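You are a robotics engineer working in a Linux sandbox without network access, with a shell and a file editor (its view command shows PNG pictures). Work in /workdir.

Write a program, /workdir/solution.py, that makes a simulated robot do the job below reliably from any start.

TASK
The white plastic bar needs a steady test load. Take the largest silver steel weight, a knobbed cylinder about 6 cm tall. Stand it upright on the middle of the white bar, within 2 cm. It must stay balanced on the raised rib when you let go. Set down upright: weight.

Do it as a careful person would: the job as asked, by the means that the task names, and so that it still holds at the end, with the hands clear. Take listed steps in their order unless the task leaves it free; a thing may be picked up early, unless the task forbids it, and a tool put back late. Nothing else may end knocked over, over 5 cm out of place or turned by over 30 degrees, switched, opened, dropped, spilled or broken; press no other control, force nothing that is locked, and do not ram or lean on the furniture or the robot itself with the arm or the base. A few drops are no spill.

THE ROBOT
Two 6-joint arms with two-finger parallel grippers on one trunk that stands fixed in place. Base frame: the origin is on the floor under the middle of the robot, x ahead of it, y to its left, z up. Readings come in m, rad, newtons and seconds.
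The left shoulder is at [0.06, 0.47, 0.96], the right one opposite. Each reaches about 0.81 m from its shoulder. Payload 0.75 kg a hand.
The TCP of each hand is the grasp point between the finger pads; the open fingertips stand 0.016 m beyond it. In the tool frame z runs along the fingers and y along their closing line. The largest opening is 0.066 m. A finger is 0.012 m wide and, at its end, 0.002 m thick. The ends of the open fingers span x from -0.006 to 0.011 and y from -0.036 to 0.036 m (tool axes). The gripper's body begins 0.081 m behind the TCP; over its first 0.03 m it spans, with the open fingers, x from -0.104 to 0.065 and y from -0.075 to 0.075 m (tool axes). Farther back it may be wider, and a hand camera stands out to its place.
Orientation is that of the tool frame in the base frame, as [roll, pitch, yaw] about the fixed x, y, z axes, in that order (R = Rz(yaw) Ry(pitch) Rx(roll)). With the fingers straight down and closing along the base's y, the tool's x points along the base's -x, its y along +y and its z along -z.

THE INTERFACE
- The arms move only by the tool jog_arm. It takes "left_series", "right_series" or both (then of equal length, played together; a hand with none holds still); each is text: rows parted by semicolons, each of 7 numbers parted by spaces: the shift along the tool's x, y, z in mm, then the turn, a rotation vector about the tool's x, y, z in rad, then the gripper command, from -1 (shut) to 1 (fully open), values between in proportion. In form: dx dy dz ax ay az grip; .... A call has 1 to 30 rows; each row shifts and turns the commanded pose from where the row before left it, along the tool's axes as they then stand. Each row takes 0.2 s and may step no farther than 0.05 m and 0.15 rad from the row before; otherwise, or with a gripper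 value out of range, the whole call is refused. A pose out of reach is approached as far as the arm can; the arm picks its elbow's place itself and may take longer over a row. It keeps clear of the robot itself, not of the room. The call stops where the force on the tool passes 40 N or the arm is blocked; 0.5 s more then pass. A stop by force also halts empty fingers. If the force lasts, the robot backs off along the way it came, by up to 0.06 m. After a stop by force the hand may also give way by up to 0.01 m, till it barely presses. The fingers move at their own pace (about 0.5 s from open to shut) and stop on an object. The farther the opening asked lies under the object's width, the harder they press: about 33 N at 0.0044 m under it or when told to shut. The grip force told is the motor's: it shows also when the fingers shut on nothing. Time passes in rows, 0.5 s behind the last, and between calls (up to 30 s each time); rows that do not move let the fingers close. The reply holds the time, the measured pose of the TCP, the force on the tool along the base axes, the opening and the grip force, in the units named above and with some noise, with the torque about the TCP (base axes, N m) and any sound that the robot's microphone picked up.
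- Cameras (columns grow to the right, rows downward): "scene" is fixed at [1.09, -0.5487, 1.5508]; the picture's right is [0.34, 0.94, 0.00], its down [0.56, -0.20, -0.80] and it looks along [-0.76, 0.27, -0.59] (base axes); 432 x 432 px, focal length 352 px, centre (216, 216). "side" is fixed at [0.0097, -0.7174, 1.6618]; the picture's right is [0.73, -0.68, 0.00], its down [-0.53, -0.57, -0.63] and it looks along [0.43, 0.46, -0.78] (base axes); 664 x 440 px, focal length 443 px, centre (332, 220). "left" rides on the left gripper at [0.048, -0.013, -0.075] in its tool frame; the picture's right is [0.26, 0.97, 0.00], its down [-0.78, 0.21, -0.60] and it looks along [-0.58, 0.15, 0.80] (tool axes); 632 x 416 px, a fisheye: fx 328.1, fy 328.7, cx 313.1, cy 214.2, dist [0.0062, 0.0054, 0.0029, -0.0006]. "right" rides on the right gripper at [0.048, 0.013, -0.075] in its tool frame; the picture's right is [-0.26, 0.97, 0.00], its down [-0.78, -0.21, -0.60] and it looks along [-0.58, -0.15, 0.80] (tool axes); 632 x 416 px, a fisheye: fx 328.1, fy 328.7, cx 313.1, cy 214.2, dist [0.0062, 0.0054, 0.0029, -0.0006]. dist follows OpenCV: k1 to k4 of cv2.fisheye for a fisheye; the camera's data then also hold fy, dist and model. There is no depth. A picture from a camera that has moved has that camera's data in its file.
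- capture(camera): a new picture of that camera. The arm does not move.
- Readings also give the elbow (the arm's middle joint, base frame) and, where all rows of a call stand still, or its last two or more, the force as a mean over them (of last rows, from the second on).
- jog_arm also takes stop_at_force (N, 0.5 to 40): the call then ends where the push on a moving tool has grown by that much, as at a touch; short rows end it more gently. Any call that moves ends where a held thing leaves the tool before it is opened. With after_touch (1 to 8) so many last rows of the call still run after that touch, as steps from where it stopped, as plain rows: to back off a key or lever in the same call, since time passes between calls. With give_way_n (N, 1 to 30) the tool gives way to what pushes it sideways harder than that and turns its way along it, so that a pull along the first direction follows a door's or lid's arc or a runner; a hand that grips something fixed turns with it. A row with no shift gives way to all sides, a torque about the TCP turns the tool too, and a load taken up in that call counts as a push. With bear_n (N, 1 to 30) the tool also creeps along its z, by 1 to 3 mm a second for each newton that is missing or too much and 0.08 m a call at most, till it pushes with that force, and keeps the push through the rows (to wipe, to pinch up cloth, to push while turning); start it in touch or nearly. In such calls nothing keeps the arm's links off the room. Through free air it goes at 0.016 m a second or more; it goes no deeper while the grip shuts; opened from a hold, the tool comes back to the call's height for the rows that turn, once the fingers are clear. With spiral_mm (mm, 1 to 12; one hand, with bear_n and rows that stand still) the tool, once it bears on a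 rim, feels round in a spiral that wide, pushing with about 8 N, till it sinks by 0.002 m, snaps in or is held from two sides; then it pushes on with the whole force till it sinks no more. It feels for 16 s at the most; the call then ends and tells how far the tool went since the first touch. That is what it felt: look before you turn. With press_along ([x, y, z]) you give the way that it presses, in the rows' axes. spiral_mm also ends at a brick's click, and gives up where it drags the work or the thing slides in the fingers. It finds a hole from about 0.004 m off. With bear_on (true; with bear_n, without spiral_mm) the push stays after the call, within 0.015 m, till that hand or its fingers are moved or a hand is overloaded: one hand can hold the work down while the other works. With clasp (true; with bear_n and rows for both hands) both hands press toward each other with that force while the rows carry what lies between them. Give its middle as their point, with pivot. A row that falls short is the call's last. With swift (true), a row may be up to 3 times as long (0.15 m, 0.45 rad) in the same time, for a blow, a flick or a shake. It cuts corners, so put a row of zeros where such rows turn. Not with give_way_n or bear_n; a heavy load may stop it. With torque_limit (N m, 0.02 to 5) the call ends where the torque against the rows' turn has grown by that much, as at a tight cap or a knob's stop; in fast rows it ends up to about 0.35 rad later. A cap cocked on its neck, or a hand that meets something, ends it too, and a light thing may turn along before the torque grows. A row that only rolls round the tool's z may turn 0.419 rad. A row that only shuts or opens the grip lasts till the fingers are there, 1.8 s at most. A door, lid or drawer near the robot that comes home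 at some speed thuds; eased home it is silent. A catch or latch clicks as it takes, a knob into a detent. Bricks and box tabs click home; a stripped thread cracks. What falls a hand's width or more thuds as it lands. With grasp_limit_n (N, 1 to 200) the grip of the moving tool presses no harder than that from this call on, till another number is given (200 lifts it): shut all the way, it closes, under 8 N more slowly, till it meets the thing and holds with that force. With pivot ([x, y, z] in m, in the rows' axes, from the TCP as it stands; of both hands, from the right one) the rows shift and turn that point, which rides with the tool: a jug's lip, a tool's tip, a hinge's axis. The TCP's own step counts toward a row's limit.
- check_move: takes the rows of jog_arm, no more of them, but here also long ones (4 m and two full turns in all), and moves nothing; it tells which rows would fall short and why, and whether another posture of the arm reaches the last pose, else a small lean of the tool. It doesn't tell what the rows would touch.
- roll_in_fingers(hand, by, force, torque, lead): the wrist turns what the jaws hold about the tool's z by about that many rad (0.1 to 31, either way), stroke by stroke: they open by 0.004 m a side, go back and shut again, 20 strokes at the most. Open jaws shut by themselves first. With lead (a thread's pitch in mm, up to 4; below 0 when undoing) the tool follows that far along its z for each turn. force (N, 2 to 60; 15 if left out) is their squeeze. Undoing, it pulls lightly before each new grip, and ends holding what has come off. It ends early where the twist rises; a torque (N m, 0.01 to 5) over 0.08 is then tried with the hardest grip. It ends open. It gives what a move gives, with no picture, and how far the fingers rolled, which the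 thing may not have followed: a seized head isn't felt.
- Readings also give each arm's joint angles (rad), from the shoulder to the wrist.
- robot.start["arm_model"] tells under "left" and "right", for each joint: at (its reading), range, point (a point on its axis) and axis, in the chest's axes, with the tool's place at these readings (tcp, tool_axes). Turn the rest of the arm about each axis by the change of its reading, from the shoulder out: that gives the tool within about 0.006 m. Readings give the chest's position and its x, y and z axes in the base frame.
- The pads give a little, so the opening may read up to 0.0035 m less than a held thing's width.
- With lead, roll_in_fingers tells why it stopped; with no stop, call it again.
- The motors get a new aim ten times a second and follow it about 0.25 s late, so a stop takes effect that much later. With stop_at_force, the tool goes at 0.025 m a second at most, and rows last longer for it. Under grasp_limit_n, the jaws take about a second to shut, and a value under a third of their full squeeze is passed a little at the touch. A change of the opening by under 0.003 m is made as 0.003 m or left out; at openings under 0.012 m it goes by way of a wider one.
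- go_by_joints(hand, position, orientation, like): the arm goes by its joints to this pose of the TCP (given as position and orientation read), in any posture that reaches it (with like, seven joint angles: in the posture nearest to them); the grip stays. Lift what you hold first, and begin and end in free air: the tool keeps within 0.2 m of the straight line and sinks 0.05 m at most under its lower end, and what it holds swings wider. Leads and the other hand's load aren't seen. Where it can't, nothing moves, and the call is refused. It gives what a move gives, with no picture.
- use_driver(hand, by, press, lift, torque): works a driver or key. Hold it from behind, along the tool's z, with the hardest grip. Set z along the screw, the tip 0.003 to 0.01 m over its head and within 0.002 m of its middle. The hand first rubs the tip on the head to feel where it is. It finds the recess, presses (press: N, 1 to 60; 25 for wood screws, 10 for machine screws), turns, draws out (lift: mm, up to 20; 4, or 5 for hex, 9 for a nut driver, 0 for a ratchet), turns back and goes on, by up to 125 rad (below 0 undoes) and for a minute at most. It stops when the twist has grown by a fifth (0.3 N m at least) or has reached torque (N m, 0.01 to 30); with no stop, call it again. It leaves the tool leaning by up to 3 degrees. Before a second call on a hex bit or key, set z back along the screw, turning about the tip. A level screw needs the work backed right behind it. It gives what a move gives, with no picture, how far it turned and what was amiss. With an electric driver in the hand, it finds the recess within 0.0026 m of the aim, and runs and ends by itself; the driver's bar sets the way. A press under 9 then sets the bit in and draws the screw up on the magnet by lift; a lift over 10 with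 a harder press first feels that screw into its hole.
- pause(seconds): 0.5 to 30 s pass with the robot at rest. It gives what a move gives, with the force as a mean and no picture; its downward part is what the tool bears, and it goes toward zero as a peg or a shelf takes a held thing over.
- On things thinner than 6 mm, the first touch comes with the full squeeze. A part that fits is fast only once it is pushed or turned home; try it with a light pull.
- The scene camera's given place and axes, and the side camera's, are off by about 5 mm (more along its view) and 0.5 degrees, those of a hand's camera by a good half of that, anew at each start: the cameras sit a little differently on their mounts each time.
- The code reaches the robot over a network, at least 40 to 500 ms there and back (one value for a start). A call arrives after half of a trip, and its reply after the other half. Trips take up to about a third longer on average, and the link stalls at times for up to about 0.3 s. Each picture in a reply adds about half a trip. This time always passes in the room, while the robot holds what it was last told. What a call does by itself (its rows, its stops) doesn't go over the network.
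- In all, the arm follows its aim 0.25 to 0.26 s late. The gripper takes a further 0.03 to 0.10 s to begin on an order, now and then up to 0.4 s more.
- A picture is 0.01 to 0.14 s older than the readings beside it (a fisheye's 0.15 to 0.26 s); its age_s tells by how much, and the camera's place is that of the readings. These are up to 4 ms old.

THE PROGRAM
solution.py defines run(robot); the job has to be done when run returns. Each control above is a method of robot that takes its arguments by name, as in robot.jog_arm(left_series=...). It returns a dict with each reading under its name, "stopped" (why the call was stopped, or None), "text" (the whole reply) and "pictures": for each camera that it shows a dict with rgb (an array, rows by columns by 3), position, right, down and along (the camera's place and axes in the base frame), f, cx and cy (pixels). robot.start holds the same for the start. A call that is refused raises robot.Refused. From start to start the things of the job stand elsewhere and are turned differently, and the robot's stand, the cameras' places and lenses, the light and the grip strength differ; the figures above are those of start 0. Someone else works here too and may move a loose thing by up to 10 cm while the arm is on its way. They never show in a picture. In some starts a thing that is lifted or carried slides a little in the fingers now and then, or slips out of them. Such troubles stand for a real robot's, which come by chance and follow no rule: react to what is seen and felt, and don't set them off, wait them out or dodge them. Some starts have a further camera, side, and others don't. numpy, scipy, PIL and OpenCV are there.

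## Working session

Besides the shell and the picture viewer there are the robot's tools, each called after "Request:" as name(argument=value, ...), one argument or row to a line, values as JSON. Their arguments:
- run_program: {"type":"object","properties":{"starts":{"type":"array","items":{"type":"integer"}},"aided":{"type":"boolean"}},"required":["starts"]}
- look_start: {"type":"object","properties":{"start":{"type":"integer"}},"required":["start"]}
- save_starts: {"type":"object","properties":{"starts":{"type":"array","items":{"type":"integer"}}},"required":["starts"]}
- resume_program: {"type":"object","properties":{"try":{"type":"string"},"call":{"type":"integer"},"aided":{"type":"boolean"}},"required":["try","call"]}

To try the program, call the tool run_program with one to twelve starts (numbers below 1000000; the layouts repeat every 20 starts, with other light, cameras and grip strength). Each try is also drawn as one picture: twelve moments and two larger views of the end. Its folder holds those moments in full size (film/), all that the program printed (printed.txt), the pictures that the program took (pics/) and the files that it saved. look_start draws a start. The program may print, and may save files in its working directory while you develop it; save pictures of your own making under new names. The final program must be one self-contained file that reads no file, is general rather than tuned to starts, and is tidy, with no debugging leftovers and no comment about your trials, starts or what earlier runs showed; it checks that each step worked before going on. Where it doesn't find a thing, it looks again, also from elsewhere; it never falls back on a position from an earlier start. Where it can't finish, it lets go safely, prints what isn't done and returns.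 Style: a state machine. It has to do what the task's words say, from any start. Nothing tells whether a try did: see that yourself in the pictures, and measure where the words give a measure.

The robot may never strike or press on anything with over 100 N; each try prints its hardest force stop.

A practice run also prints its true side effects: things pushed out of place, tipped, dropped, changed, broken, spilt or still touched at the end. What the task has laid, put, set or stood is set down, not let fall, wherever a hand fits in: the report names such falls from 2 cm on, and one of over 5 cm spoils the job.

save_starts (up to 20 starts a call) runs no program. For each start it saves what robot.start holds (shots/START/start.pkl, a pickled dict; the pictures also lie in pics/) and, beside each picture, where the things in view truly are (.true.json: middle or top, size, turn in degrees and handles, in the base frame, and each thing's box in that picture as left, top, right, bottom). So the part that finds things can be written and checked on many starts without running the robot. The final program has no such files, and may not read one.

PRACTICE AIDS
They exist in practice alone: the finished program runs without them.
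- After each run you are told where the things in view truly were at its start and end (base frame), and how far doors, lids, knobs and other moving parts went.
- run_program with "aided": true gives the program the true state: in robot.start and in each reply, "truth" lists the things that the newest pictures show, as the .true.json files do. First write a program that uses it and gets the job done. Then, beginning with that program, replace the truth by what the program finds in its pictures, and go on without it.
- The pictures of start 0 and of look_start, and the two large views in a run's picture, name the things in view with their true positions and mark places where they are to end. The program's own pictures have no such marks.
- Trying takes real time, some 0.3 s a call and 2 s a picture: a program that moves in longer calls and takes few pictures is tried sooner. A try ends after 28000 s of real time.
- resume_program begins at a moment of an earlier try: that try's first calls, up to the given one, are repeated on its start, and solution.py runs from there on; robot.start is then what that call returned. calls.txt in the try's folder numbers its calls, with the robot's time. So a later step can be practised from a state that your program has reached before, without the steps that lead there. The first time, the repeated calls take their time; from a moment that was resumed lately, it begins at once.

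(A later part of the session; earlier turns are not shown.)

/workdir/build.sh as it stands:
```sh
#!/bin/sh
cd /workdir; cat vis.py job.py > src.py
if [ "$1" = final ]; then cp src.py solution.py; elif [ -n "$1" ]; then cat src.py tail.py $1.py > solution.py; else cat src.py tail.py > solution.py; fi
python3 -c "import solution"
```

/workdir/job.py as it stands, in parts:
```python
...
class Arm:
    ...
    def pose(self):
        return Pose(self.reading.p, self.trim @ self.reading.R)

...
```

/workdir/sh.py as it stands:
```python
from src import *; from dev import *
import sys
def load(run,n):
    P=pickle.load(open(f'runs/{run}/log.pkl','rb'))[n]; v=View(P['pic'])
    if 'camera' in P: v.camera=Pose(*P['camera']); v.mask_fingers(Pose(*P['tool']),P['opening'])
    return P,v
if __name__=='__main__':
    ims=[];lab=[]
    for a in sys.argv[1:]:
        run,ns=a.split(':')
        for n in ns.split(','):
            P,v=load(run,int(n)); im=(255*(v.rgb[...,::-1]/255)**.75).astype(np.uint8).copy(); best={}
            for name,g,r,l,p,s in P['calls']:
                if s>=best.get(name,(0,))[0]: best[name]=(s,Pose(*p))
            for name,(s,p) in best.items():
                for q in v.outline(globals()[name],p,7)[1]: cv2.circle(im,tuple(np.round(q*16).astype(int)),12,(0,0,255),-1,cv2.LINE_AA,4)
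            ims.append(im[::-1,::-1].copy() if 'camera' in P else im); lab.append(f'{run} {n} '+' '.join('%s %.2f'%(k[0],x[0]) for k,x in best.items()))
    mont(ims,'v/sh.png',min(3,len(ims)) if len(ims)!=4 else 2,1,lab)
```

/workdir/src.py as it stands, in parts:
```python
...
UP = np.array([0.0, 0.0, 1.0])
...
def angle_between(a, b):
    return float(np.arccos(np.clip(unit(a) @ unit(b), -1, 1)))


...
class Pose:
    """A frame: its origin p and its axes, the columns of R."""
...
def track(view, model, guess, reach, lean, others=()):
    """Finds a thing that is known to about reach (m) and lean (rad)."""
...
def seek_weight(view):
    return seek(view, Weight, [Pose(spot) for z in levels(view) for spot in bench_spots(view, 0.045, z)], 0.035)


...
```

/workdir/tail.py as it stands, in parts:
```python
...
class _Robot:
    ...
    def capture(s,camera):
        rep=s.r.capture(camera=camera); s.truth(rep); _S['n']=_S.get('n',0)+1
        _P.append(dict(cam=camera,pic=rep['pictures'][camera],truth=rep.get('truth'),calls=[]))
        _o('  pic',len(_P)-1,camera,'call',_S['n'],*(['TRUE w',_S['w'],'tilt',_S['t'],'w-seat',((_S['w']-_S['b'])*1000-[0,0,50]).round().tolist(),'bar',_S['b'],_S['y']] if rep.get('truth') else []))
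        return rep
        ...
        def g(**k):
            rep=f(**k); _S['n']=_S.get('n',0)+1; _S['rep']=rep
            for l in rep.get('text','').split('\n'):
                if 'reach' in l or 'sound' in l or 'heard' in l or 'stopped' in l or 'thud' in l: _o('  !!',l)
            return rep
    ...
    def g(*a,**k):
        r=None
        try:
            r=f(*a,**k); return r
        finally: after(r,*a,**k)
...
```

View /workdir/runs/016_start16/film.png

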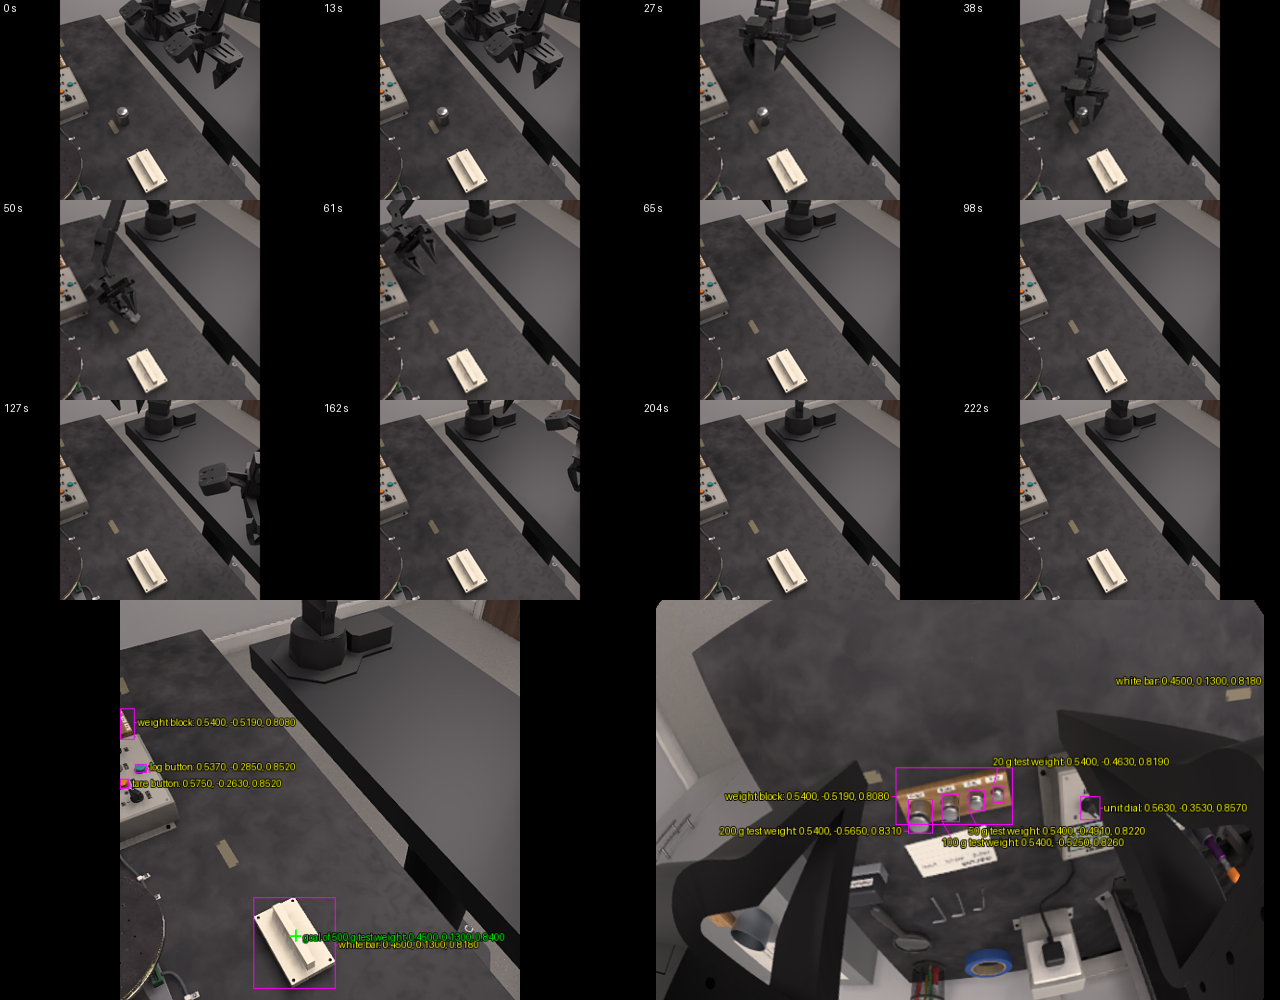

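```bash
cd /workdir && sed -n 26,36p runs/016_start16/calls.txt | cut -c1-220; cp solution.py /tmp/keep.py; cat > solution.py <<'E'
def run(robot):
    def show():
        r=robot.capture(camera="scene")
        print(r.get("clock"),[(t["centre"],t.get("tilt")) for t in r.get("truth") or [] if t["name"].startswith("500")])
    show()
    r=robot.jog_arm(right_series="0 0 0 0 0 0 1"); print(r["text"][-200:])
    for _ in range(8): show()
E
```

```text
26 42.6 s jog_arm
27 44.1 s jog_arm
28 45.3 s jog_arm
29 48.1 s jog_arm
30 50.0 s jog_arm
31 51.0 s jog_arm
32 53.0 s jog_arm
33 55.3 s jog_arm
34 56.5 s jog_arm
35 59.5 s jog_arm
36 60.8 s jog_arm
```

Request:
resume_program(
  try="016_start16",
  call=31,
  aided=true,
)

```text
start 16: the program ran to its end; ended at 55 s after 10 calls; force stops 0; side effects: weight tipped; picture: runs/017_start16/film.png
truly, at the start (base frame, m): 500 g test weight middle [0.43, -0.07, 0.831], turned -90.0 degrees; white bar middle [0.45, 0.13, 0.818], turned -90.0 degrees; meter switch middle [0.563, -0.217, 0.857], turned to 60.0 degrees (shut 0.0, open 60.0); log button middle [0.537, -0.285, 0.852], slid to -0.0 (shut 0.0, open 0.004); plus jog button middle [0.542, 0.323, 0.856], slid to -0.0 (shut 0.0, open 0.004); tare button middle [0.575, -0.263, 0.852], slid to -0.0 (shut 0.0, open 0.004); stop knob middle [0.593, 0.299, 0.879], slid to 0.0 (shut 0.0, open 0.008); minus jog button middle [0.542, 0.363, 0.856], slid to -0.0 (shut 0.0, open 0.004); clear button middle [0.575, -0.307, 0.852], slid to -0.0 (shut 0.0, open 0.004); rubber tip middle [0.695, -0.125, 0.937], turned -90.0 degrees
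truly, at the end (base frame, m): 500 g test weight middle [0.296, -0.151, 0.819], turned 36.0 degrees; white bar middle [0.45, 0.13, 0.818], turned -90.0 degrees; meter switch middle [0.563, -0.217, 0.857], turned to 60.0 degrees (shut 0.0, open 60.0); log button middle [0.537, -0.285, 0.852], slid to -0.0 (shut 0.0, open 0.004); tare button middle [0.575, -0.263, 0.852], slid to -0.0 (shut 0.0, open 0.004); go button middle [0.542, 0.487, 0.856], slid to -0.0 (shut 0.0, open 0.004); home button middle [0.542, 0.447, 0.856], slid to -0.0 (shut 0.0, open 0.004); touch probe middle [0.695, -0.125, 0.872], turned -90.0 degrees; sweep button middle [0.542, 0.407, 0.856], slid to -0.0 (shut 0.0, open 0.004); probe stand middle [0.695, -0.125, 0.827], turned -90.0 degrees; minus jog button middle [0.542, 0.363, 0.856], slid to -0.0 (shut 0.0, open 0.004); rubber tip middle [0.695, -0.125, 0.937], turned -90.0 degrees; drive switch middle [0.589, 0.483, 0.861], turned to 60.0 degrees (shut 0.0, open 60.0); turntable middle [0.704, 0.05, 0.909], turned to 90.0 degrees (shut 0.0, open 90.0); speed dial middle [0.589, 0.423, 0.861], turned to 40.0 degrees (shut -40.0, open 40.0); plus jog button middle [0.542, 0.323, 0.856], slid to -0.0 (shut 0.0, open 0.004)
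truly, parts that move: meter switch turns from 0 (shut) to 60 (open) degrees: 60 at the start, 60 to 60 on the way, 60 at the end; log button slides from 0 (shut) to 4 (open) mm: -0 at the start, -0 to -0 on the way, -0 at the end; plus jog button slides from 0 (shut) to 4 (open) mm: -0 at the start, -0 to -0 on the way, -0 at the end; tare button slides from 0 (shut) to 4 (open) mm: -0 at the start, -0 to -0 on the way, -0 at the end; stop knob slides from 0 (shut) to 8 (open) mm: 0 at the start, 0 to 0 on the way, 0 at the end; minus jog button slides from 0 (shut) to 4 (open) mm: -0 at the start, -0 to -0 on the way, -0 at the end; clear button slides from 0 (shut) to 4 (open) mm: -0 at the start, -0 to -0 on the way, -0 at the end; go button slides from 0 (shut) to 4 (open) mm: -0 at the start, -0 to -0 on the way, -0 at the end
None [([0.412, -0.053, 0.844], 46)]

right_elbow: [0.2512, -0.3429, 1.162]
right joints allow a turn about the tool's z of: [4.189, -1.92]
chest position: [-0.0, 0.0, 0.96]
chest axes: [[1.0, 0.0, 0.0], [0.0, 1.0, 0.0], [0.0, 0.0, 1.0]]
None [([0.363, -0.103, 0.819], 90)]
None [([0.348, -0.113, 0.819], 90)]
None [([0.335, -0.123, 0.819], 90)]
None [([0.323, -0.132, 0.819], 90)]
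None [([0.314, -0.138, 0.819], 90)]
None [([0.306, -0.144, 0.819], 90)]
None [([0.301, -0.147, 0.819], 90)]
None [([0.298, -0.15, 0.819], 90)]
```

```bash
cd /workdir && ./build.sh && cp job.py job_v2.py && cp vis.py vis_v2.py
```

```text
(no output)
```

Request:
run_program(
  starts=[103,105,107,108],
)

```text
start 103: the program ran to its end; ended at 536 s after 210 calls; force stops 0; side effects: none; picture: runs/018_start103/film.png
truly, at the start (base frame, m): 500 g test weight middle [0.43, -0.12, 0.831], turned -90.0 degrees; white bar middle [0.45, 0.08, 0.818], turned -90.0 degrees; meter switch middle [0.563, -0.267, 0.857], turned to 60.0 degrees (shut 0.0, open 60.0); log button middle [0.537, -0.335, 0.852], slid to -0.0 (shut 0.0, open 0.004); tare button middle [0.575, -0.313, 0.852], slid to -0.0 (shut 0.0, open 0.004); plus jog button middle [0.542, 0.273, 0.856], slid to -0.0 (shut 0.0, open 0.004); clear button middle [0.575, -0.357, 0.852], slid to -0.0 (shut 0.0, open 0.004); rubber tip middle [0.695, -0.175, 0.937], turned -90.0 degrees; unit dial middle [0.563, -0.403, 0.857], turned to -40.0 degrees (shut -40.0, open 40.0); stop knob middle [0.593, 0.249, 0.879], slid to 0.0 (shut 0.0, open 0.008); minus jog button middle [0.542, 0.313, 0.856], slid to -0.0 (shut 0.0, open 0.004); sweep button middle [0.542, 0.357, 0.856], slid to -0.0 (shut 0.0, open 0.004); touch probe middle [0.695, -0.175, 0.872], turned -90.0 degrees
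truly, at the end (base frame, m): 500 g test weight middle [0.43, -0.12, 0.831], turned -90.0 degrees; white bar middle [0.45, 0.08, 0.818], turned -90.0 degrees; go button middle [0.542, 0.437, 0.856], slid to -0.0 (shut 0.0, open 0.004); home button middle [0.542, 0.397, 0.856], slid to -0.0 (shut 0.0, open 0.004); sweep button middle [0.542, 0.357, 0.856], slid to -0.0 (shut 0.0, open 0.004); unit dial middle [0.563, -0.403, 0.857], turned to -40.0 degrees (shut -40.0, open 40.0); drive switch middle [0.589, 0.433, 0.861], turned to 60.0 degrees (shut 0.0, open 60.0); log button middle [0.537, -0.335, 0.852], slid to -0.0 (shut 0.0, open 0.004); 20 g test weight middle [0.54, -0.513, 0.819], turned -90.0 degrees; 50 g test weight middle [0.54, -0.541, 0.822], turned -90.0 degrees; minus jog button middle [0.542, 0.313, 0.856], slid to -0.0 (shut 0.0, open 0.004); 100 g test weight middle [0.54, -0.575, 0.826], turned -90.0 degrees; speed dial middle [0.589, 0.373, 0.861], turned to 40.0 degrees (shut -40.0, open 40.0); clear button middle [0.575, -0.357, 0.852], slid to -0.0 (shut 0.0, open 0.004); 200 g test weight middle [0.54, -0.615, 0.831], turned -90.0 degrees; weight block middle [0.54, -0.569, 0.808], turned -90.0 degrees
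truly, parts that move: meter switch turns from 0 (shut) to 60 (open) degrees: 60 at the start, 60 to 60 on the way, 60 at the end; log button slides from 0 (shut) to 4 (open) mm: -0 at the start, -0 to -0 on the way, -0 at the end; tare button slides from 0 (shut) to 4 (open) mm: -0 at the start, -0 to -0 on the way, -0 at the end; plus jog button slides from 0 (shut) to 4 (open) mm: -0 at the start, -0 to -0 on the way, -0 at the end; clear button slides from 0 (shut) to 4 (open) mm: -0 at the start, -0 to -0 on the way, -0 at the end; unit dial turns from -40 (shut) to 40 (open) degrees: -40 at the start, -40 to -40 on the way, -40 at the end; stop knob slides from 0 (shut) to 8 (open) mm: 0 at the start, 0 to 0 on the way, 0 at the end; minus jog button slides from 0 (shut) to 4 (open) mm: -0 at the start, -0 to -0 on the way, -0 at the end
Tried too often to find the weight and the bar.
Not done: the weight is not on the rib.
survey plan(r50/-12) approach recover survey plan(r50/-12) approach recover survey plan(r50/-12) approach recover survey plan(r50/-12) approach recover survey plan(r50/-12) approach recover survey plan(r50/-12) approach recover survey plan(r50/-12) approach recover survey plan(r50/-12) approach recover survey plan(r50/-12) approach recover survey plan(r50/-12) approach recover survey plan(r50/-12) approach recover survey plan(r50/-12) approach recover survey plan(r50/-12) approach recover survey plan(r50/-12) approach recover survey plan(r50/-12) approach recover survey plan(r50/12) approach recover

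start 105: the program ran to its end; ended at 274 s after 163 calls; force stops 0; side effects: white bar was pushed out of place; picture: runs/018_start105/film.png
truly, at the start (base frame, m): 500 g test weight middle [0.43, -0.17, 0.831], turned -90.0 degrees; white bar middle [0.45, 0.03, 0.818], turned -90.0 degrees; plus jog button middle [0.542, 0.223, 0.856], slid to -0.0 (shut 0.0, open 0.004); stop knob middle [0.593, 0.199, 0.879], slid to 0.0 (shut 0.0, open 0.008); minus jog button middle [0.542, 0.263, 0.856], slid to -0.0 (shut 0.0, open 0.004); meter switch middle [0.563, -0.317, 0.857], turned to 60.0 degrees (shut 0.0, open 60.0); sweep button middle [0.542, 0.307, 0.856], slid to -0.0 (shut 0.0, open 0.004); log button middle [0.537, -0.385, 0.852], slid to -0.0 (shut 0.0, open 0.004); tare button middle [0.575, -0.363, 0.852], slid to -0.0 (shut 0.0, open 0.004); home button middle [0.542, 0.347, 0.856], slid to -0.0 (shut 0.0, open 0.004); angle dial middle [0.631, 0.257, 0.861], turned to 120.0 degrees (shut -120.0, open 120.0); speed dial middle [0.589, 0.323, 0.861], turned to 40.0 degrees (shut -40.0, open 40.0); clear button middle [0.575, -0.407, 0.852], slid to -0.0 (shut 0.0, open 0.004); rubber tip middle [0.695, -0.225, 0.937], turned -90.0 degrees
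truly, at the end (base frame, m): 500 g test weight middle [0.543, 0.035, 0.868], turned -153.0 degrees; white bar middle [0.544, 0.036, 0.818], turned -40.0 degrees; log button middle [0.537, -0.385, 0.852], slid to -0.0 (shut 0.0, open 0.004); unit dial middle [0.563, -0.453, 0.857], turned to -40.0 degrees (shut -40.0, open 40.0); go button middle [0.542, 0.387, 0.856], slid to -0.0 (shut 0.0, open 0.004); home button middle [0.542, 0.347, 0.856], slid to -0.0 (shut 0.0, open 0.004); clear button middle [0.575, -0.407, 0.852], slid to -0.0 (shut 0.0, open 0.004); tare button middle [0.575, -0.363, 0.852], slid to -0.0 (shut 0.0, open 0.004); 20 g test weight middle [0.54, -0.563, 0.819], turned -90.0 degrees; sweep button middle [0.542, 0.307, 0.856], slid to -0.0 (shut 0.0, open 0.004); meter switch middle [0.563, -0.317, 0.857], turned to 60.0 degrees (shut 0.0, open 60.0); thin bar middle [0.55, 0.535, 0.818], turned -87.0 degrees; 50 g test weight middle [0.54, -0.591, 0.822], turned -90.0 degrees; 100 g test weight middle [0.54, -0.625, 0.826], turned -90.0 degrees; speed dial middle [0.589, 0.323, 0.861], turned to 40.0 degrees (shut -40.0, open 40.0); minus jog button middle [0.542, 0.263, 0.856], slid to -0.0 (shut 0.0, open 0.004)
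truly, parts that move: plus jog button slides from 0 (shut) to 4 (open) mm: -0 at the start, -0 to -0 on the way, -0 at the end; stop knob slides from 0 (shut) to 8 (open) mm: 0 at the start, 0 to 0 on the way, 0 at the end; minus jog button slides from 0 (shut) to 4 (open) mm: -0 at the start, -0 to -0 on the way, -0 at the end; meter switch turns from 0 (shut) to 60 (open) degrees: 60 at the start, 60 to 60 on the way, 60 at the end; sweep button slides from 0 (shut) to 4 (open) mm: -0 at the start, -0 to -0 on the way, -0 at the end; log button slides from 0 (shut) to 4 (open) mm: -0 at the start, -0 to -0 on the way, -0 at the end; tare button slides from 0 (shut) to 4 (open) mm: -0 at the start, -0 to -0 on the way, -0 at the end; home button slides from 0 (shut) to 4 (open) mm: -0 at the start, -0 to -0 on the way, -0 at the end
Hindered while trying to bring the weight over the bar: stopped in row 8 (right hand): the held thing left the tool; the commanded pose is now the measured one
The weight stands on the middle of the rib.
survey plan(r50/12) approach recover survey plan(r50/-12) approach grasp carry align recover survey plan(r lean50) approach grasp turn_up set_aside plan(l50/-12) approach grasp carry align lower release check

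start 107: the program ran to its end; ended at 187 s after 112 calls; force stops 0; side effects: none; picture: runs/018_start107/film.png
truly, at the start (base frame, m): 500 g test weight middle [0.48, -0.07, 0.831], turned -90.0 degrees; white bar middle [0.5, 0.13, 0.818], turned -90.0 degrees; meter switch middle [0.613, -0.217, 0.857], turned to 60.0 degrees (shut 0.0, open 60.0); log button middle [0.587, -0.285, 0.852], slid to -0.0 (shut 0.0, open 0.004); plus jog button middle [0.592, 0.323, 0.856], slid to -0.0 (shut 0.0, open 0.004); tare button middle [0.625, -0.263, 0.852], slid to -0.0 (shut 0.0, open 0.004); stop knob middle [0.643, 0.299, 0.879], slid to 0.0 (shut 0.0, open 0.008); clear button middle [0.625, -0.307, 0.852], slid to -0.0 (shut 0.0, open 0.004); minus jog button middle [0.592, 0.363, 0.856], slid to -0.0 (shut 0.0, open 0.004); unit dial middle [0.613, -0.353, 0.857], turned to -40.0 degrees (shut -40.0, open 40.0); sweep button middle [0.592, 0.407, 0.856], slid to -0.0 (shut 0.0, open 0.004); rubber tip middle [0.745, -0.125, 0.937], turned -90.0 degrees; home button middle [0.592, 0.447, 0.856], slid to -0.0 (shut 0.0, open 0.004); touch probe middle [0.745, -0.125, 0.872], turned -90.0 degrees; angle dial middle [0.681, 0.357, 0.861], turned to 120.0 degrees (shut -120.0, open 120.0); turntable middle [0.754, 0.05, 0.909], turned to 90.0 degrees (shut 0.0, open 90.0)
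truly, at the end (base frame, m): 500 g test weight middle [0.499, 0.131, 0.868], turned -74.0 degrees; white bar middle [0.5, 0.13, 0.818], turned -90.0 degrees; go button middle [0.592, 0.487, 0.856], slid to -0.0 (shut 0.0, open 0.004); home button middle [0.592, 0.447, 0.856], slid to -0.0 (shut 0.0, open 0.004); sweep button middle [0.592, 0.407, 0.856], slid to -0.0 (shut 0.0, open 0.004); minus jog button middle [0.592, 0.363, 0.856], slid to -0.0 (shut 0.0, open 0.004); drive switch middle [0.639, 0.483, 0.861], turned to 60.0 degrees (shut 0.0, open 60.0); plus jog button middle [0.592, 0.323, 0.856], slid to -0.0 (shut 0.0, open 0.004); 50 g test weight middle [0.59, -0.491, 0.822], turned -90.0 degrees; 100 g test weight middle [0.59, -0.525, 0.826], turned -90.0 degrees; speed dial middle [0.639, 0.423, 0.861], turned to 40.0 degrees (shut -40.0, open 40.0); 20 g test weight middle [0.59, -0.463, 0.819], turned -90.0 degrees; 200 g test weight middle [0.59, -0.565, 0.831], turned -90.0 degrees; unit dial middle [0.613, -0.353, 0.857], turned to -40.0 degrees (shut -40.0, open 40.0); weight block middle [0.59, -0.519, 0.808], turned -90.0 degrees; log button middle [0.587, -0.285, 0.852], slid to -0.0 (shut 0.0, open 0.004)
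truly, parts that move: meter switch turns from 0 (shut) to 60 (open) degrees: 60 at the start, 60 to 60 on the way, 60 at the end; log button slides from 0 (shut) to 4 (open) mm: -0 at the start, -0 to -0 on the way, -0 at the end; plus jog button slides from 0 (shut) to 4 (open) mm: -0 at the start, -0 to -0 on the way, -0 at the end; tare button slides from 0 (shut) to 4 (open) mm: -0 at the start, -0 to -0 on the way, -0 at the end; stop knob slides from 0 (shut) to 8 (open) mm: 0 at the start, 0 to 0 on the way, 0 at the end; clear button slides from 0 (shut) to 4 (open) mm: -0 at the start, -0 to -0 on the way, -0 at the end; minus jog button slides from 0 (shut) to 4 (open) mm: -0 at the start, -0 to -0 on the way, -0 at the end; unit dial turns from -40 (shut) to 40 (open) degrees: -40 at the start, -40 to -40 on the way, -40 at the end
The weight stands on the middle of the rib.
survey plan(r40/0 relay) approach recover survey plan(r45/-12 relay) approach grasp carry set_aside plan(l45/12) approach grasp carry align lower release check

start 108: the program ran to its end; ended at 170 s after 102 calls; force stops 0; side effects: none; picture: runs/018_start108/film.png
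truly, at the start (base frame, m): 500 g test weight middle [0.48, -0.07, 0.831], turned -90.0 degrees; white bar middle [0.5, 0.13, 0.818], turned -90.0 degrees; meter switch middle [0.613, -0.217, 0.857], turned to 60.0 degrees (shut 0.0, open 60.0); log button middle [0.587, -0.285, 0.852], slid to -0.0 (shut 0.0, open 0.004); plus jog button middle [0.592, 0.323, 0.856], slid to -0.0 (shut 0.0, open 0.004); tare button middle [0.625, -0.263, 0.852], slid to -0.0 (shut 0.0, open 0.004); minus jog button middle [0.592, 0.363, 0.856], slid to -0.0 (shut 0.0, open 0.004); stop knob middle [0.643, 0.299, 0.879], slid to 0.0 (shut 0.0, open 0.008); clear button middle [0.625, -0.307, 0.852], slid to -0.0 (shut 0.0, open 0.004); unit dial middle [0.613, -0.353, 0.857], turned to -40.0 degrees (shut -40.0, open 40.0); rubber tip middle [0.745, -0.125, 0.937], turned -90.0 degrees; touch probe middle [0.745, -0.125, 0.872], turned -90.0 degrees; angle dial middle [0.681, 0.357, 0.861], turned to 120.0 degrees (shut -120.0, open 120.0)
truly, at the end (base frame, m): 500 g test weight middle [0.502, 0.13, 0.868], turned -66.0 degrees; white bar middle [0.5, 0.13, 0.818], turned -90.0 degrees; plus jog button middle [0.592, 0.323, 0.856], slid to -0.0 (shut 0.0, open 0.004); 50 g test weight middle [0.59, -0.491, 0.822], turned -90.0 degrees; 100 g test weight middle [0.59, -0.525, 0.826], turned -90.0 degrees; 20 g test weight middle [0.59, -0.463, 0.819], turned -90.0 degrees; 200 g test weight middle [0.59, -0.565, 0.831], turned -90.0 degrees; unit dial middle [0.613, -0.353, 0.857], turned to -40.0 degrees (shut -40.0, open 40.0); weight block middle [0.59, -0.519, 0.808], turned -90.0 degrees; log button middle [0.587, -0.285, 0.852], slid to -0.0 (shut 0.0, open 0.004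); stop knob middle [0.643, 0.299, 0.879], slid to 0.0 (shut 0.0, open 0.008); clear button middle [0.625, -0.307, 0.852], slid to -0.0 (shut 0.0, open 0.004); angle dial middle [0.681, 0.357, 0.861], turned to 120.0 degrees (shut -120.0, open 120.0); tare button middle [0.625, -0.263, 0.852], slid to -0.0 (shut 0.0, open 0.004); meter switch middle [0.613, -0.217, 0.857], turned to 60.0 degrees (shut 0.0, open 60.0)
truly, parts that move: meter switch turns from 0 (shut) to 60 (open) degrees: 60 at the start, 60 to 60 on the way, 60 at the end; log button slides from 0 (shut) to 4 (open) mm: -0 at the start, -0 to -0 on the way, -0 at the end; plus jog button slides from 0 (shut) to 4 (open) mm: -0 at the start, -0 to -0 on the way, -0 at the end; tare button slides from 0 (shut) to 4 (open) mm: -0 at the start, -0 to -0 on the way, -0 at the end; minus jog button slides from 0 (shut) to 4 (open) mm: -0 at the start, -0 to -0 on the way, -0 at the end; stop knob slides from 0 (shut) to 8 (open) mm: 0 at the start, 0 to 0 on the way, 0 at the end; clear button slides from 0 (shut) to 4 (open) mm: -0 at the start, -0 to -0 on the way, -0 at the end; unit dial turns from -40 (shut) to 40 (open) degrees: -40 at the start, -40 to -40 on the way, -40 at the end
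The weight stands on the middle of the rib.
survey plan(r40/0 relay) approach grasp carry set_aside plan(l45/-12) approach grasp carry align lower release check
```

```bash
cd /workdir && python3 lg.py 018_start103 0 48 | cut -c1-170; echo; python3 lg.py 018_start105 | grep -B14 -A34 'left the tool' | cut -c1-190
```

```text
0  | p0c1scene
1  | p1c2side
2  | p2c3
3  | p3c4
4   seek Bar [(0.76,[0.449,0.079,0.803]),(0.42,[0.56,-0.249,0.8])
5   seek Bar [(0.77,[0.453,0.085,0.802]),(0.21,[0.449,0.089,0.801])
6   s
7   seek Bar [(0.62,[0.43,0.092,0.808]),(0.34,[0.441,0.129,0.773])
8   seek Weight [(0.6,[0.427,-0.119,0.799]),(0.43,[0.704,0.008,0.798])
9   seek Weight [(0.61,[0.432,-0.116,0.799]),(0.36,[0.514,-0.608,0.799])
10   seek Weight [(0.37,[0.453,0.06,0.801]),(0.35,[0.447,0.143,0.815])
11   seek Weight [(0.61,[0.404,-0.104,0.789]),(0.28,[0.583,-0.25,0.781])
12 STATE survey -> State.PLAN
13 l [0.362,0.469,1.073] miss[2,-1,-7] lead[-2,1,7] rot[-1,1,-0] F[16,-1,7]
14 STATE plan -> State.APPROACH right pitch 50 swerve -12 stop None
15 grip 0.066 -> 0.0659 0.1
16 r [0.332,-0.171,0.996] miss[1,0,-4] lead[-1,-1,5] rot[-1,0,-0] F[7,11,0]
17 r [0.331,-0.168,0.912] miss[0,3,11] lead[-1,-3,-7] rot[1,-0,-0] F[2,1,6] | p4c9 W.36~40
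18 STATE approach -> State.RECOVER
19 r [0.329,-0.174,0.921] miss[-2,-6,-15] lead[1,3,8] rot[-1,0,-0] F[-1,1,-8]
20 r [0.328,-0.174,0.935] miss[-0,0,-1] lead[2,3,10] rot[-1,1,0] F[1,0,-8]
21 r [0.28,-0.203,0.974] miss[3,3,8] lead[-1,-1,1] rot[-0,-0,-0] F[8,12,-3]
22 r [0.278,-0.207,0.978] miss[-2,-4,-6] lead[1,3,7] rot[-1,0,-0] F[4,0,-9]
23 r [0.273,-0.258,1.089] miss[-0,1,9] lead[2,2,-2] rot[1,-0,-0] F[-8,-6,-9]
24 STATE recover -> State.SURVEY
25  | p5c15scene
26  | p6c16side
27  | p7c17
28  | p8c18
29   seek Bar [(0.74,[0.449,0.079,0.803]),(0.43,[0.56,-0.249,0.8])
30   seek Bar [(0.75,[0.453,0.085,0.802]),(0.33,[0.679,-0.057,0.8])
31   s
32   seek Bar [(0.79,[0.436,0.091,0.813]),(0.69,[0.448,0.102,0.795])
33   seek Weight [(0.6,[0.427,-0.119,0.799]),(0.43,[0.704,0.008,0.798])
34   seek Weight [(0.62,[0.432,-0.116,0.799]),(0.36,[0.487,0.137,0.801])
35   seek Weight [(0.39,[0.809,0.527,0.825]),(0.36,[0.732,0.717,0.803])
36   seek Weight [(0.62,[0.409,-0.103,0.794]),(0.33,[0.873,0.545,0.817])
37 STATE survey -> State.PLAN
38 STATE plan -> State.APPROACH right pitch 50 swerve -12 stop None
39 grip 0.066 -> 0.0659 0.0
40 r [0.333,-0.17,1.004] miss[1,1,4] lead[-0,1,-7] rot[1,-1,-0] F[0,1,5]
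41 r [0.333,-0.167,0.902] miss[1,4,-0] lead[-1,-3,-7] rot[1,-1,0] F[0,2,6] | p9c22 W.39~40
42 STATE approach -> State.RECOVER
43 r [0.331,-0.172,0.911] miss[-2,-6,-15] lead[1,3,8] rot[-1,0,-0] F[-1,2,-7]
44 r [0.331,-0.173,0.925] miss[0,-0,-1] lead[1,4,9] rot[-1,0,-0] F[-0,1,-7]
45 r [0.282,-0.2,0.962] miss[2,4,7] lead[-2,-1,2] rot[-0,-0,-0] F[8,11,-3]
46 r [0.279,-0.204,0.98] miss[-3,-3,-4] lead[1,3,7] rot[-1,0,-0] F[3,0,-9]
47 r [0.273,-0.259,1.087] miss[-0,0,7] lead[2,2,-1] rot[0,-0,0] F[-8,-8,-9]

43 r [0.356,-0.158,0.903] miss[1,3,1] lead[-2,-3,-8] rot[1,-0,-0] F[4,-0,5] | p11c26 W.62~13
44 r [0.393,-0.115,0.883] miss[-5,-4,-6] lead[2,1,-2] rot[-1,0,3] F[-9,-10,4] | p12c28 W.66~3
45 r [0.402,-0.114,0.888] miss[1,-0,-1] lead[1,2,-2] rot[-0,0,-1] F[-7,-11,4] | p13c30 W.65~1
46 r [0.414,-0.102,0.864] miss[-4,1,-0] lead[5,0,-1] rot[-0,0,0] F[-8,-10,5] | p14c32 W.68~1
47 r [0.427,-0.096,0.845] miss[-1,1,-0] lead[6,-1,-1] rot[-0,0,0] F[-10,-9,7] | p15c34 W.61~1
48 r [0.438,-0.093,0.833] miss[2,-0,-0] lead[4,-0,-1] rot[-0,0,0] F[-10,-9,6] | p16c36 W.58~0
49 STATE approach -> State.GRASP
50 grip 0.0 -> 0.0359 20.9 | p17c38 W.53~3 h[2,-2,-1]
51 STATE grasp -> State.CARRY
52 r [0.436,-0.099,0.86] miss[-3,-6,-30] lead[6,5,29] rot[-2,2,-0] F[-1,0,-13]
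53 r [0.436,-0.099,0.89] miss[-0,0,-0] lead[6,5,29] rot[-2,2,0] F[1,-0,-13] | p18c41 W.58~0 h[2,-2,-1]
54 r [0.418,-0.004,0.909] miss[4,0,22] lead[2,5,7] rot[-0,0,-0] F[-9,-16,-1] | p19c43 W.54~1 h[3,-2,-2]
55 STATE carry -> State.ALIGN
56  | p20c44 W.53~0 h[3,-2,-2] B.84/.60~12 rel[-49.2,29.7,36.8]1.4°
57 !! stopped in row 8 (right hand): the held thing left the tool; the commanded pose is now the measured one
58 r [0.434,0.029,0.905] miss[-10,-17,16] lead[0,0,0] rot[1,0,-0] F[1,1,1]
59 STATE align -> None
60 r [0.432,0.026,0.909] miss[-2,-4,-20] lead[2,4,20] rot[-1,1,-0] F[-0,-3,-9]
61 r [0.432,0.026,0.927] miss[0,1,-2] lead[2,3,22] rot[-1,1,-0] F[-0,-2,-9]
62 grip 0.066 -> 0.0658 0.0
63 r [0.432,0.027,0.952] miss[0,0,-2] lead[2,2,21] rot[-1,1,0] F[-1,-2,-9]
64 r [0.392,-0.009,0.994] miss[4,3,12] lead[-2,-1,10] rot[-0,1,-0] F[10,16,-1]
65 r [0.242,-0.235,1.085] miss[-1,-3,5] lead[-1,2,5] rot[-1,1,0] F[-1,0,-9]
66 STATE recover -> State.SURVEY
67  | p21c52scene
68  | p22c53side
69  | p23c54
70  | p24c55
71   seek Bar [(0.57,[0.545,0.042,0.802]),(0.2,[0.54,0.034,0.801])
72   seek Bar [(0.17,[0.563,-0.372,0.8]),(0.13,[0.578,-0.358,0.801])
73   seek Bar [(0.46,[0.547,0.057,0.797]),(0.39,[0.582,0.39,0.812])
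74   seek Bar [(0.85,[0.552,0.034,0.803]),(0.72,[0.54,0.025,0.814])
75   seek Weight [(0.38,[0.653,-0.133,0.798]),(0.37,[0.735,-0.031,0.798])
76   seek Weight [(0.36,[0.642,-0.297,0.799]),(0.35,[0.393,0.007,0.8])
77   seek Weight [(0.45,[0.874,0.731,0.782]),(0.43,[0.85,0.722,0.82])
78   seek Weight [(0.37,[0.715,-0.076,0.809]),(0.3,[0.727,-0.073,0.785])
79   seek FallenWeight [(0.46,[0.564,0.243,0.818]),(0.42,[0.414,0.006,0.819])
80   seek FallenWeight [(0.48,[0.415,-0.004,0.819]),(0.48,[0.413,0.009,0.818])
81   seek FallenWeight [(0.44,[0.518,0.124,0.843]),(0.43,[0.536,0.092,0.817])
82   seek FallenWeight [(0.5,[0.432,0.008,0.797]),(0.46,[0.528,0.014,0.843])
83 STATE survey -> State.PLAN
84  | p25c56scene
85  | p26c57side
86  | p27c58
87  | p28c59
88 STATE plan -> State.APPROACH right lean 50 roll 0.0 flip -1 yaw -60 spot [ 0.327 -0.133  0.806]
89 grip 0.066 -> 0.0658 0.1
90 r [0.286,-0.032,1.005] miss[-1,-1,5] lead[-1,3,-5] rot[0,0,0] F[-2,-17,-3]
91 r [0.287,-0.026,0.892] miss[0,5,6] lead[-1,-1,-11] rot[1,-0,-0] F[-0,4,6] | p29c63 W.57~14
```

View /workdir/runs/018_start105/film.png

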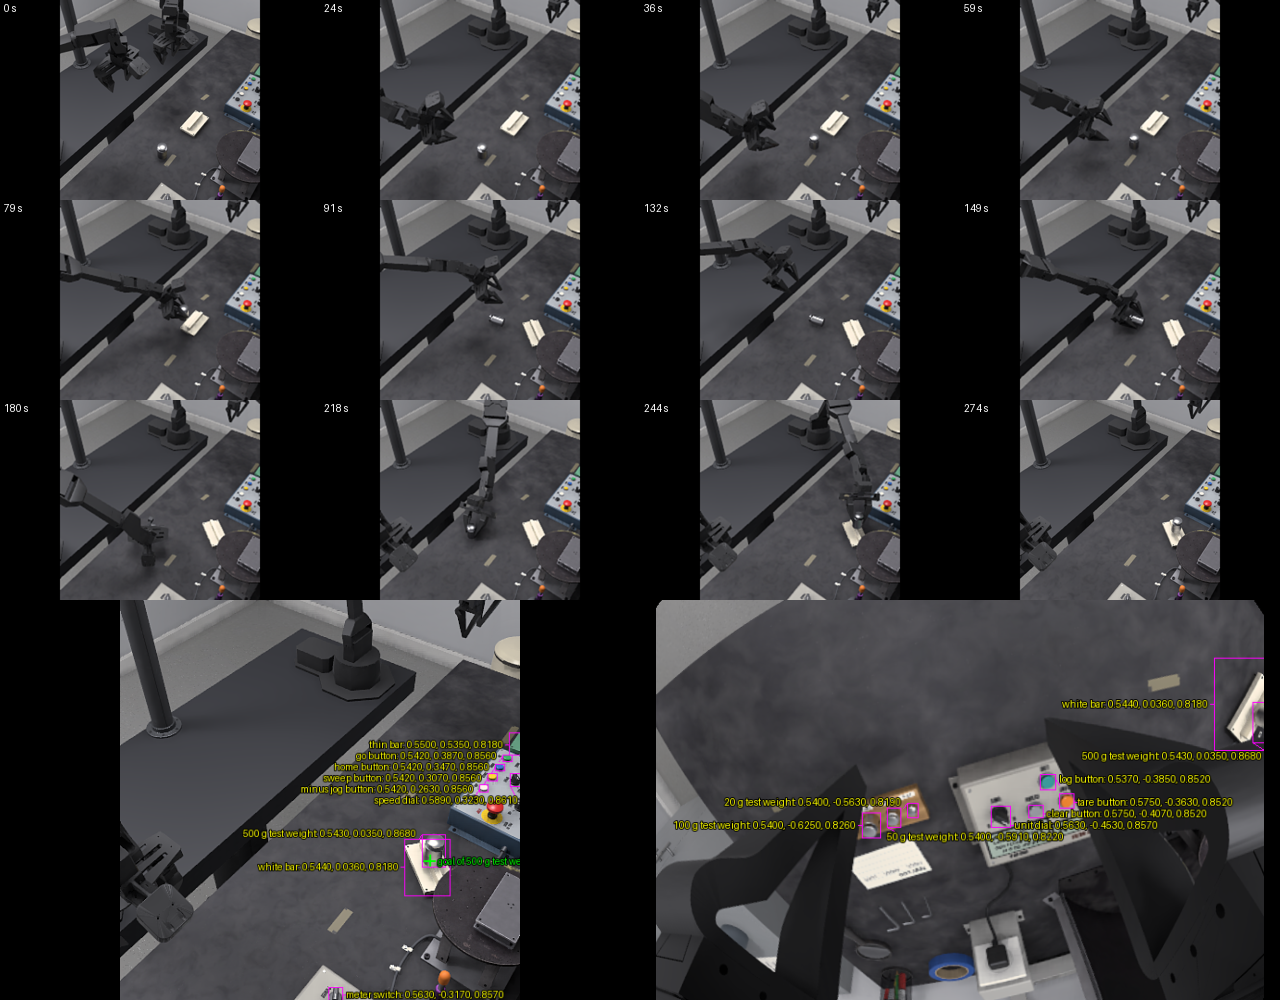

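```bash
cd /workdir && export OMP_NUM_THREADS=1 && python3 sh.py 018_start103:4,9 && cat > t1.py <<'E'
from sh import *
import time
for n in (4,9,14):
    P,v=load('018_start103',n); name,g,r,l,p,s=P['calls'][0]; g=Pose(*g)
    print('guess',g.p.round(3),r,l,'got',p[0].round(3),round(s,2))
    for reach,lean in ((.03,.08),(.045,.08),(.045,.11),(.06,.1)):
        t=time.time(); m=track(v,Weight,g,reach,lean); print('  ',reach,lean,(m.pose.p-g.p).round(3),'%.2f %.1f deg %.1fs'%(m.score,np.degrees(angle_between(m.pose.axis,UP)),time.time()-t))
    t=time.time(); print('   seek',[((m.pose.p-g.p).round(3),round(m.score,2),round(np.degrees(angle_between(m.pose.axis,UP)),1)) for m in seek_weight(v)[:2]],'%.1fs'%(time.time()-t))
E
python3 t1.py
```

```text
guess [ 0.421 -0.113  0.796] 0.03 0.08 got [ 0.404 -0.153  0.812] 0.36
   0.03 0.08 [-0.017 -0.04   0.016] 0.36 7.7 deg 0.6s
   0.045 0.08 [ 0.016 -0.033 -0.007] 0.64 5.1 deg 1.3s
   0.045 0.11 [ 0.016 -0.033 -0.007] 0.64 5.1 deg 1.3s
   0.06 0.1 [ 0.016 -0.033 -0.007] 0.64 5.1 deg 1.8s
   seek [(array([ 0.016, -0.033, -0.007]), 0.64, np.float64(5.1)), (array([0.259, 0.008, 0.033]), 0.44, np.float64(5.5))] 3.0s
guess [ 0.423 -0.113  0.797] 0.03 0.08 got [ 0.409 -0.153  0.81 ] 0.39
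   0.03 0.08 [-0.013 -0.04   0.012] 0.39 4.1 deg 0.6s
   0.045 0.08 [ 0.015 -0.035 -0.008] 0.62 4.8 deg 1.3s
   0.045 0.11 [ 0.015 -0.035 -0.008] 0.62 4.8 deg 1.3s
   0.06 0.1 [ 0.015 -0.035 -0.008] 0.62 4.8 deg 2.0s
   seek [(array([ 0.015, -0.035, -0.008]), 0.62, np.float64(4.8)), (array([0.265, 0.013, 0.034]), 0.52, np.float64(6.5))] 3.1s
guess [ 0.423 -0.111  0.795] 0.03 0.08 got [ 0.418 -0.095  0.821] 0.34
   0.03 0.08 [-0.005  0.016  0.026] 0.34 4.4 deg 0.6s
   0.045 0.08 [ 0.015 -0.037 -0.006] 0.65 5.1 deg 1.3s
   0.045 0.11 [ 0.015 -0.037 -0.006] 0.65 5.1 deg 1.2s
   0.06 0.1 [ 0.015 -0.037 -0.006] 0.65 5.1 deg 2.0s
   seek [(array([ 0.015, -0.037, -0.006]), 0.65, np.float64(5.1)), (array([ 0.076, -0.066, -0.022]), 0.43, np.float64(8.5))] 3.0s
```

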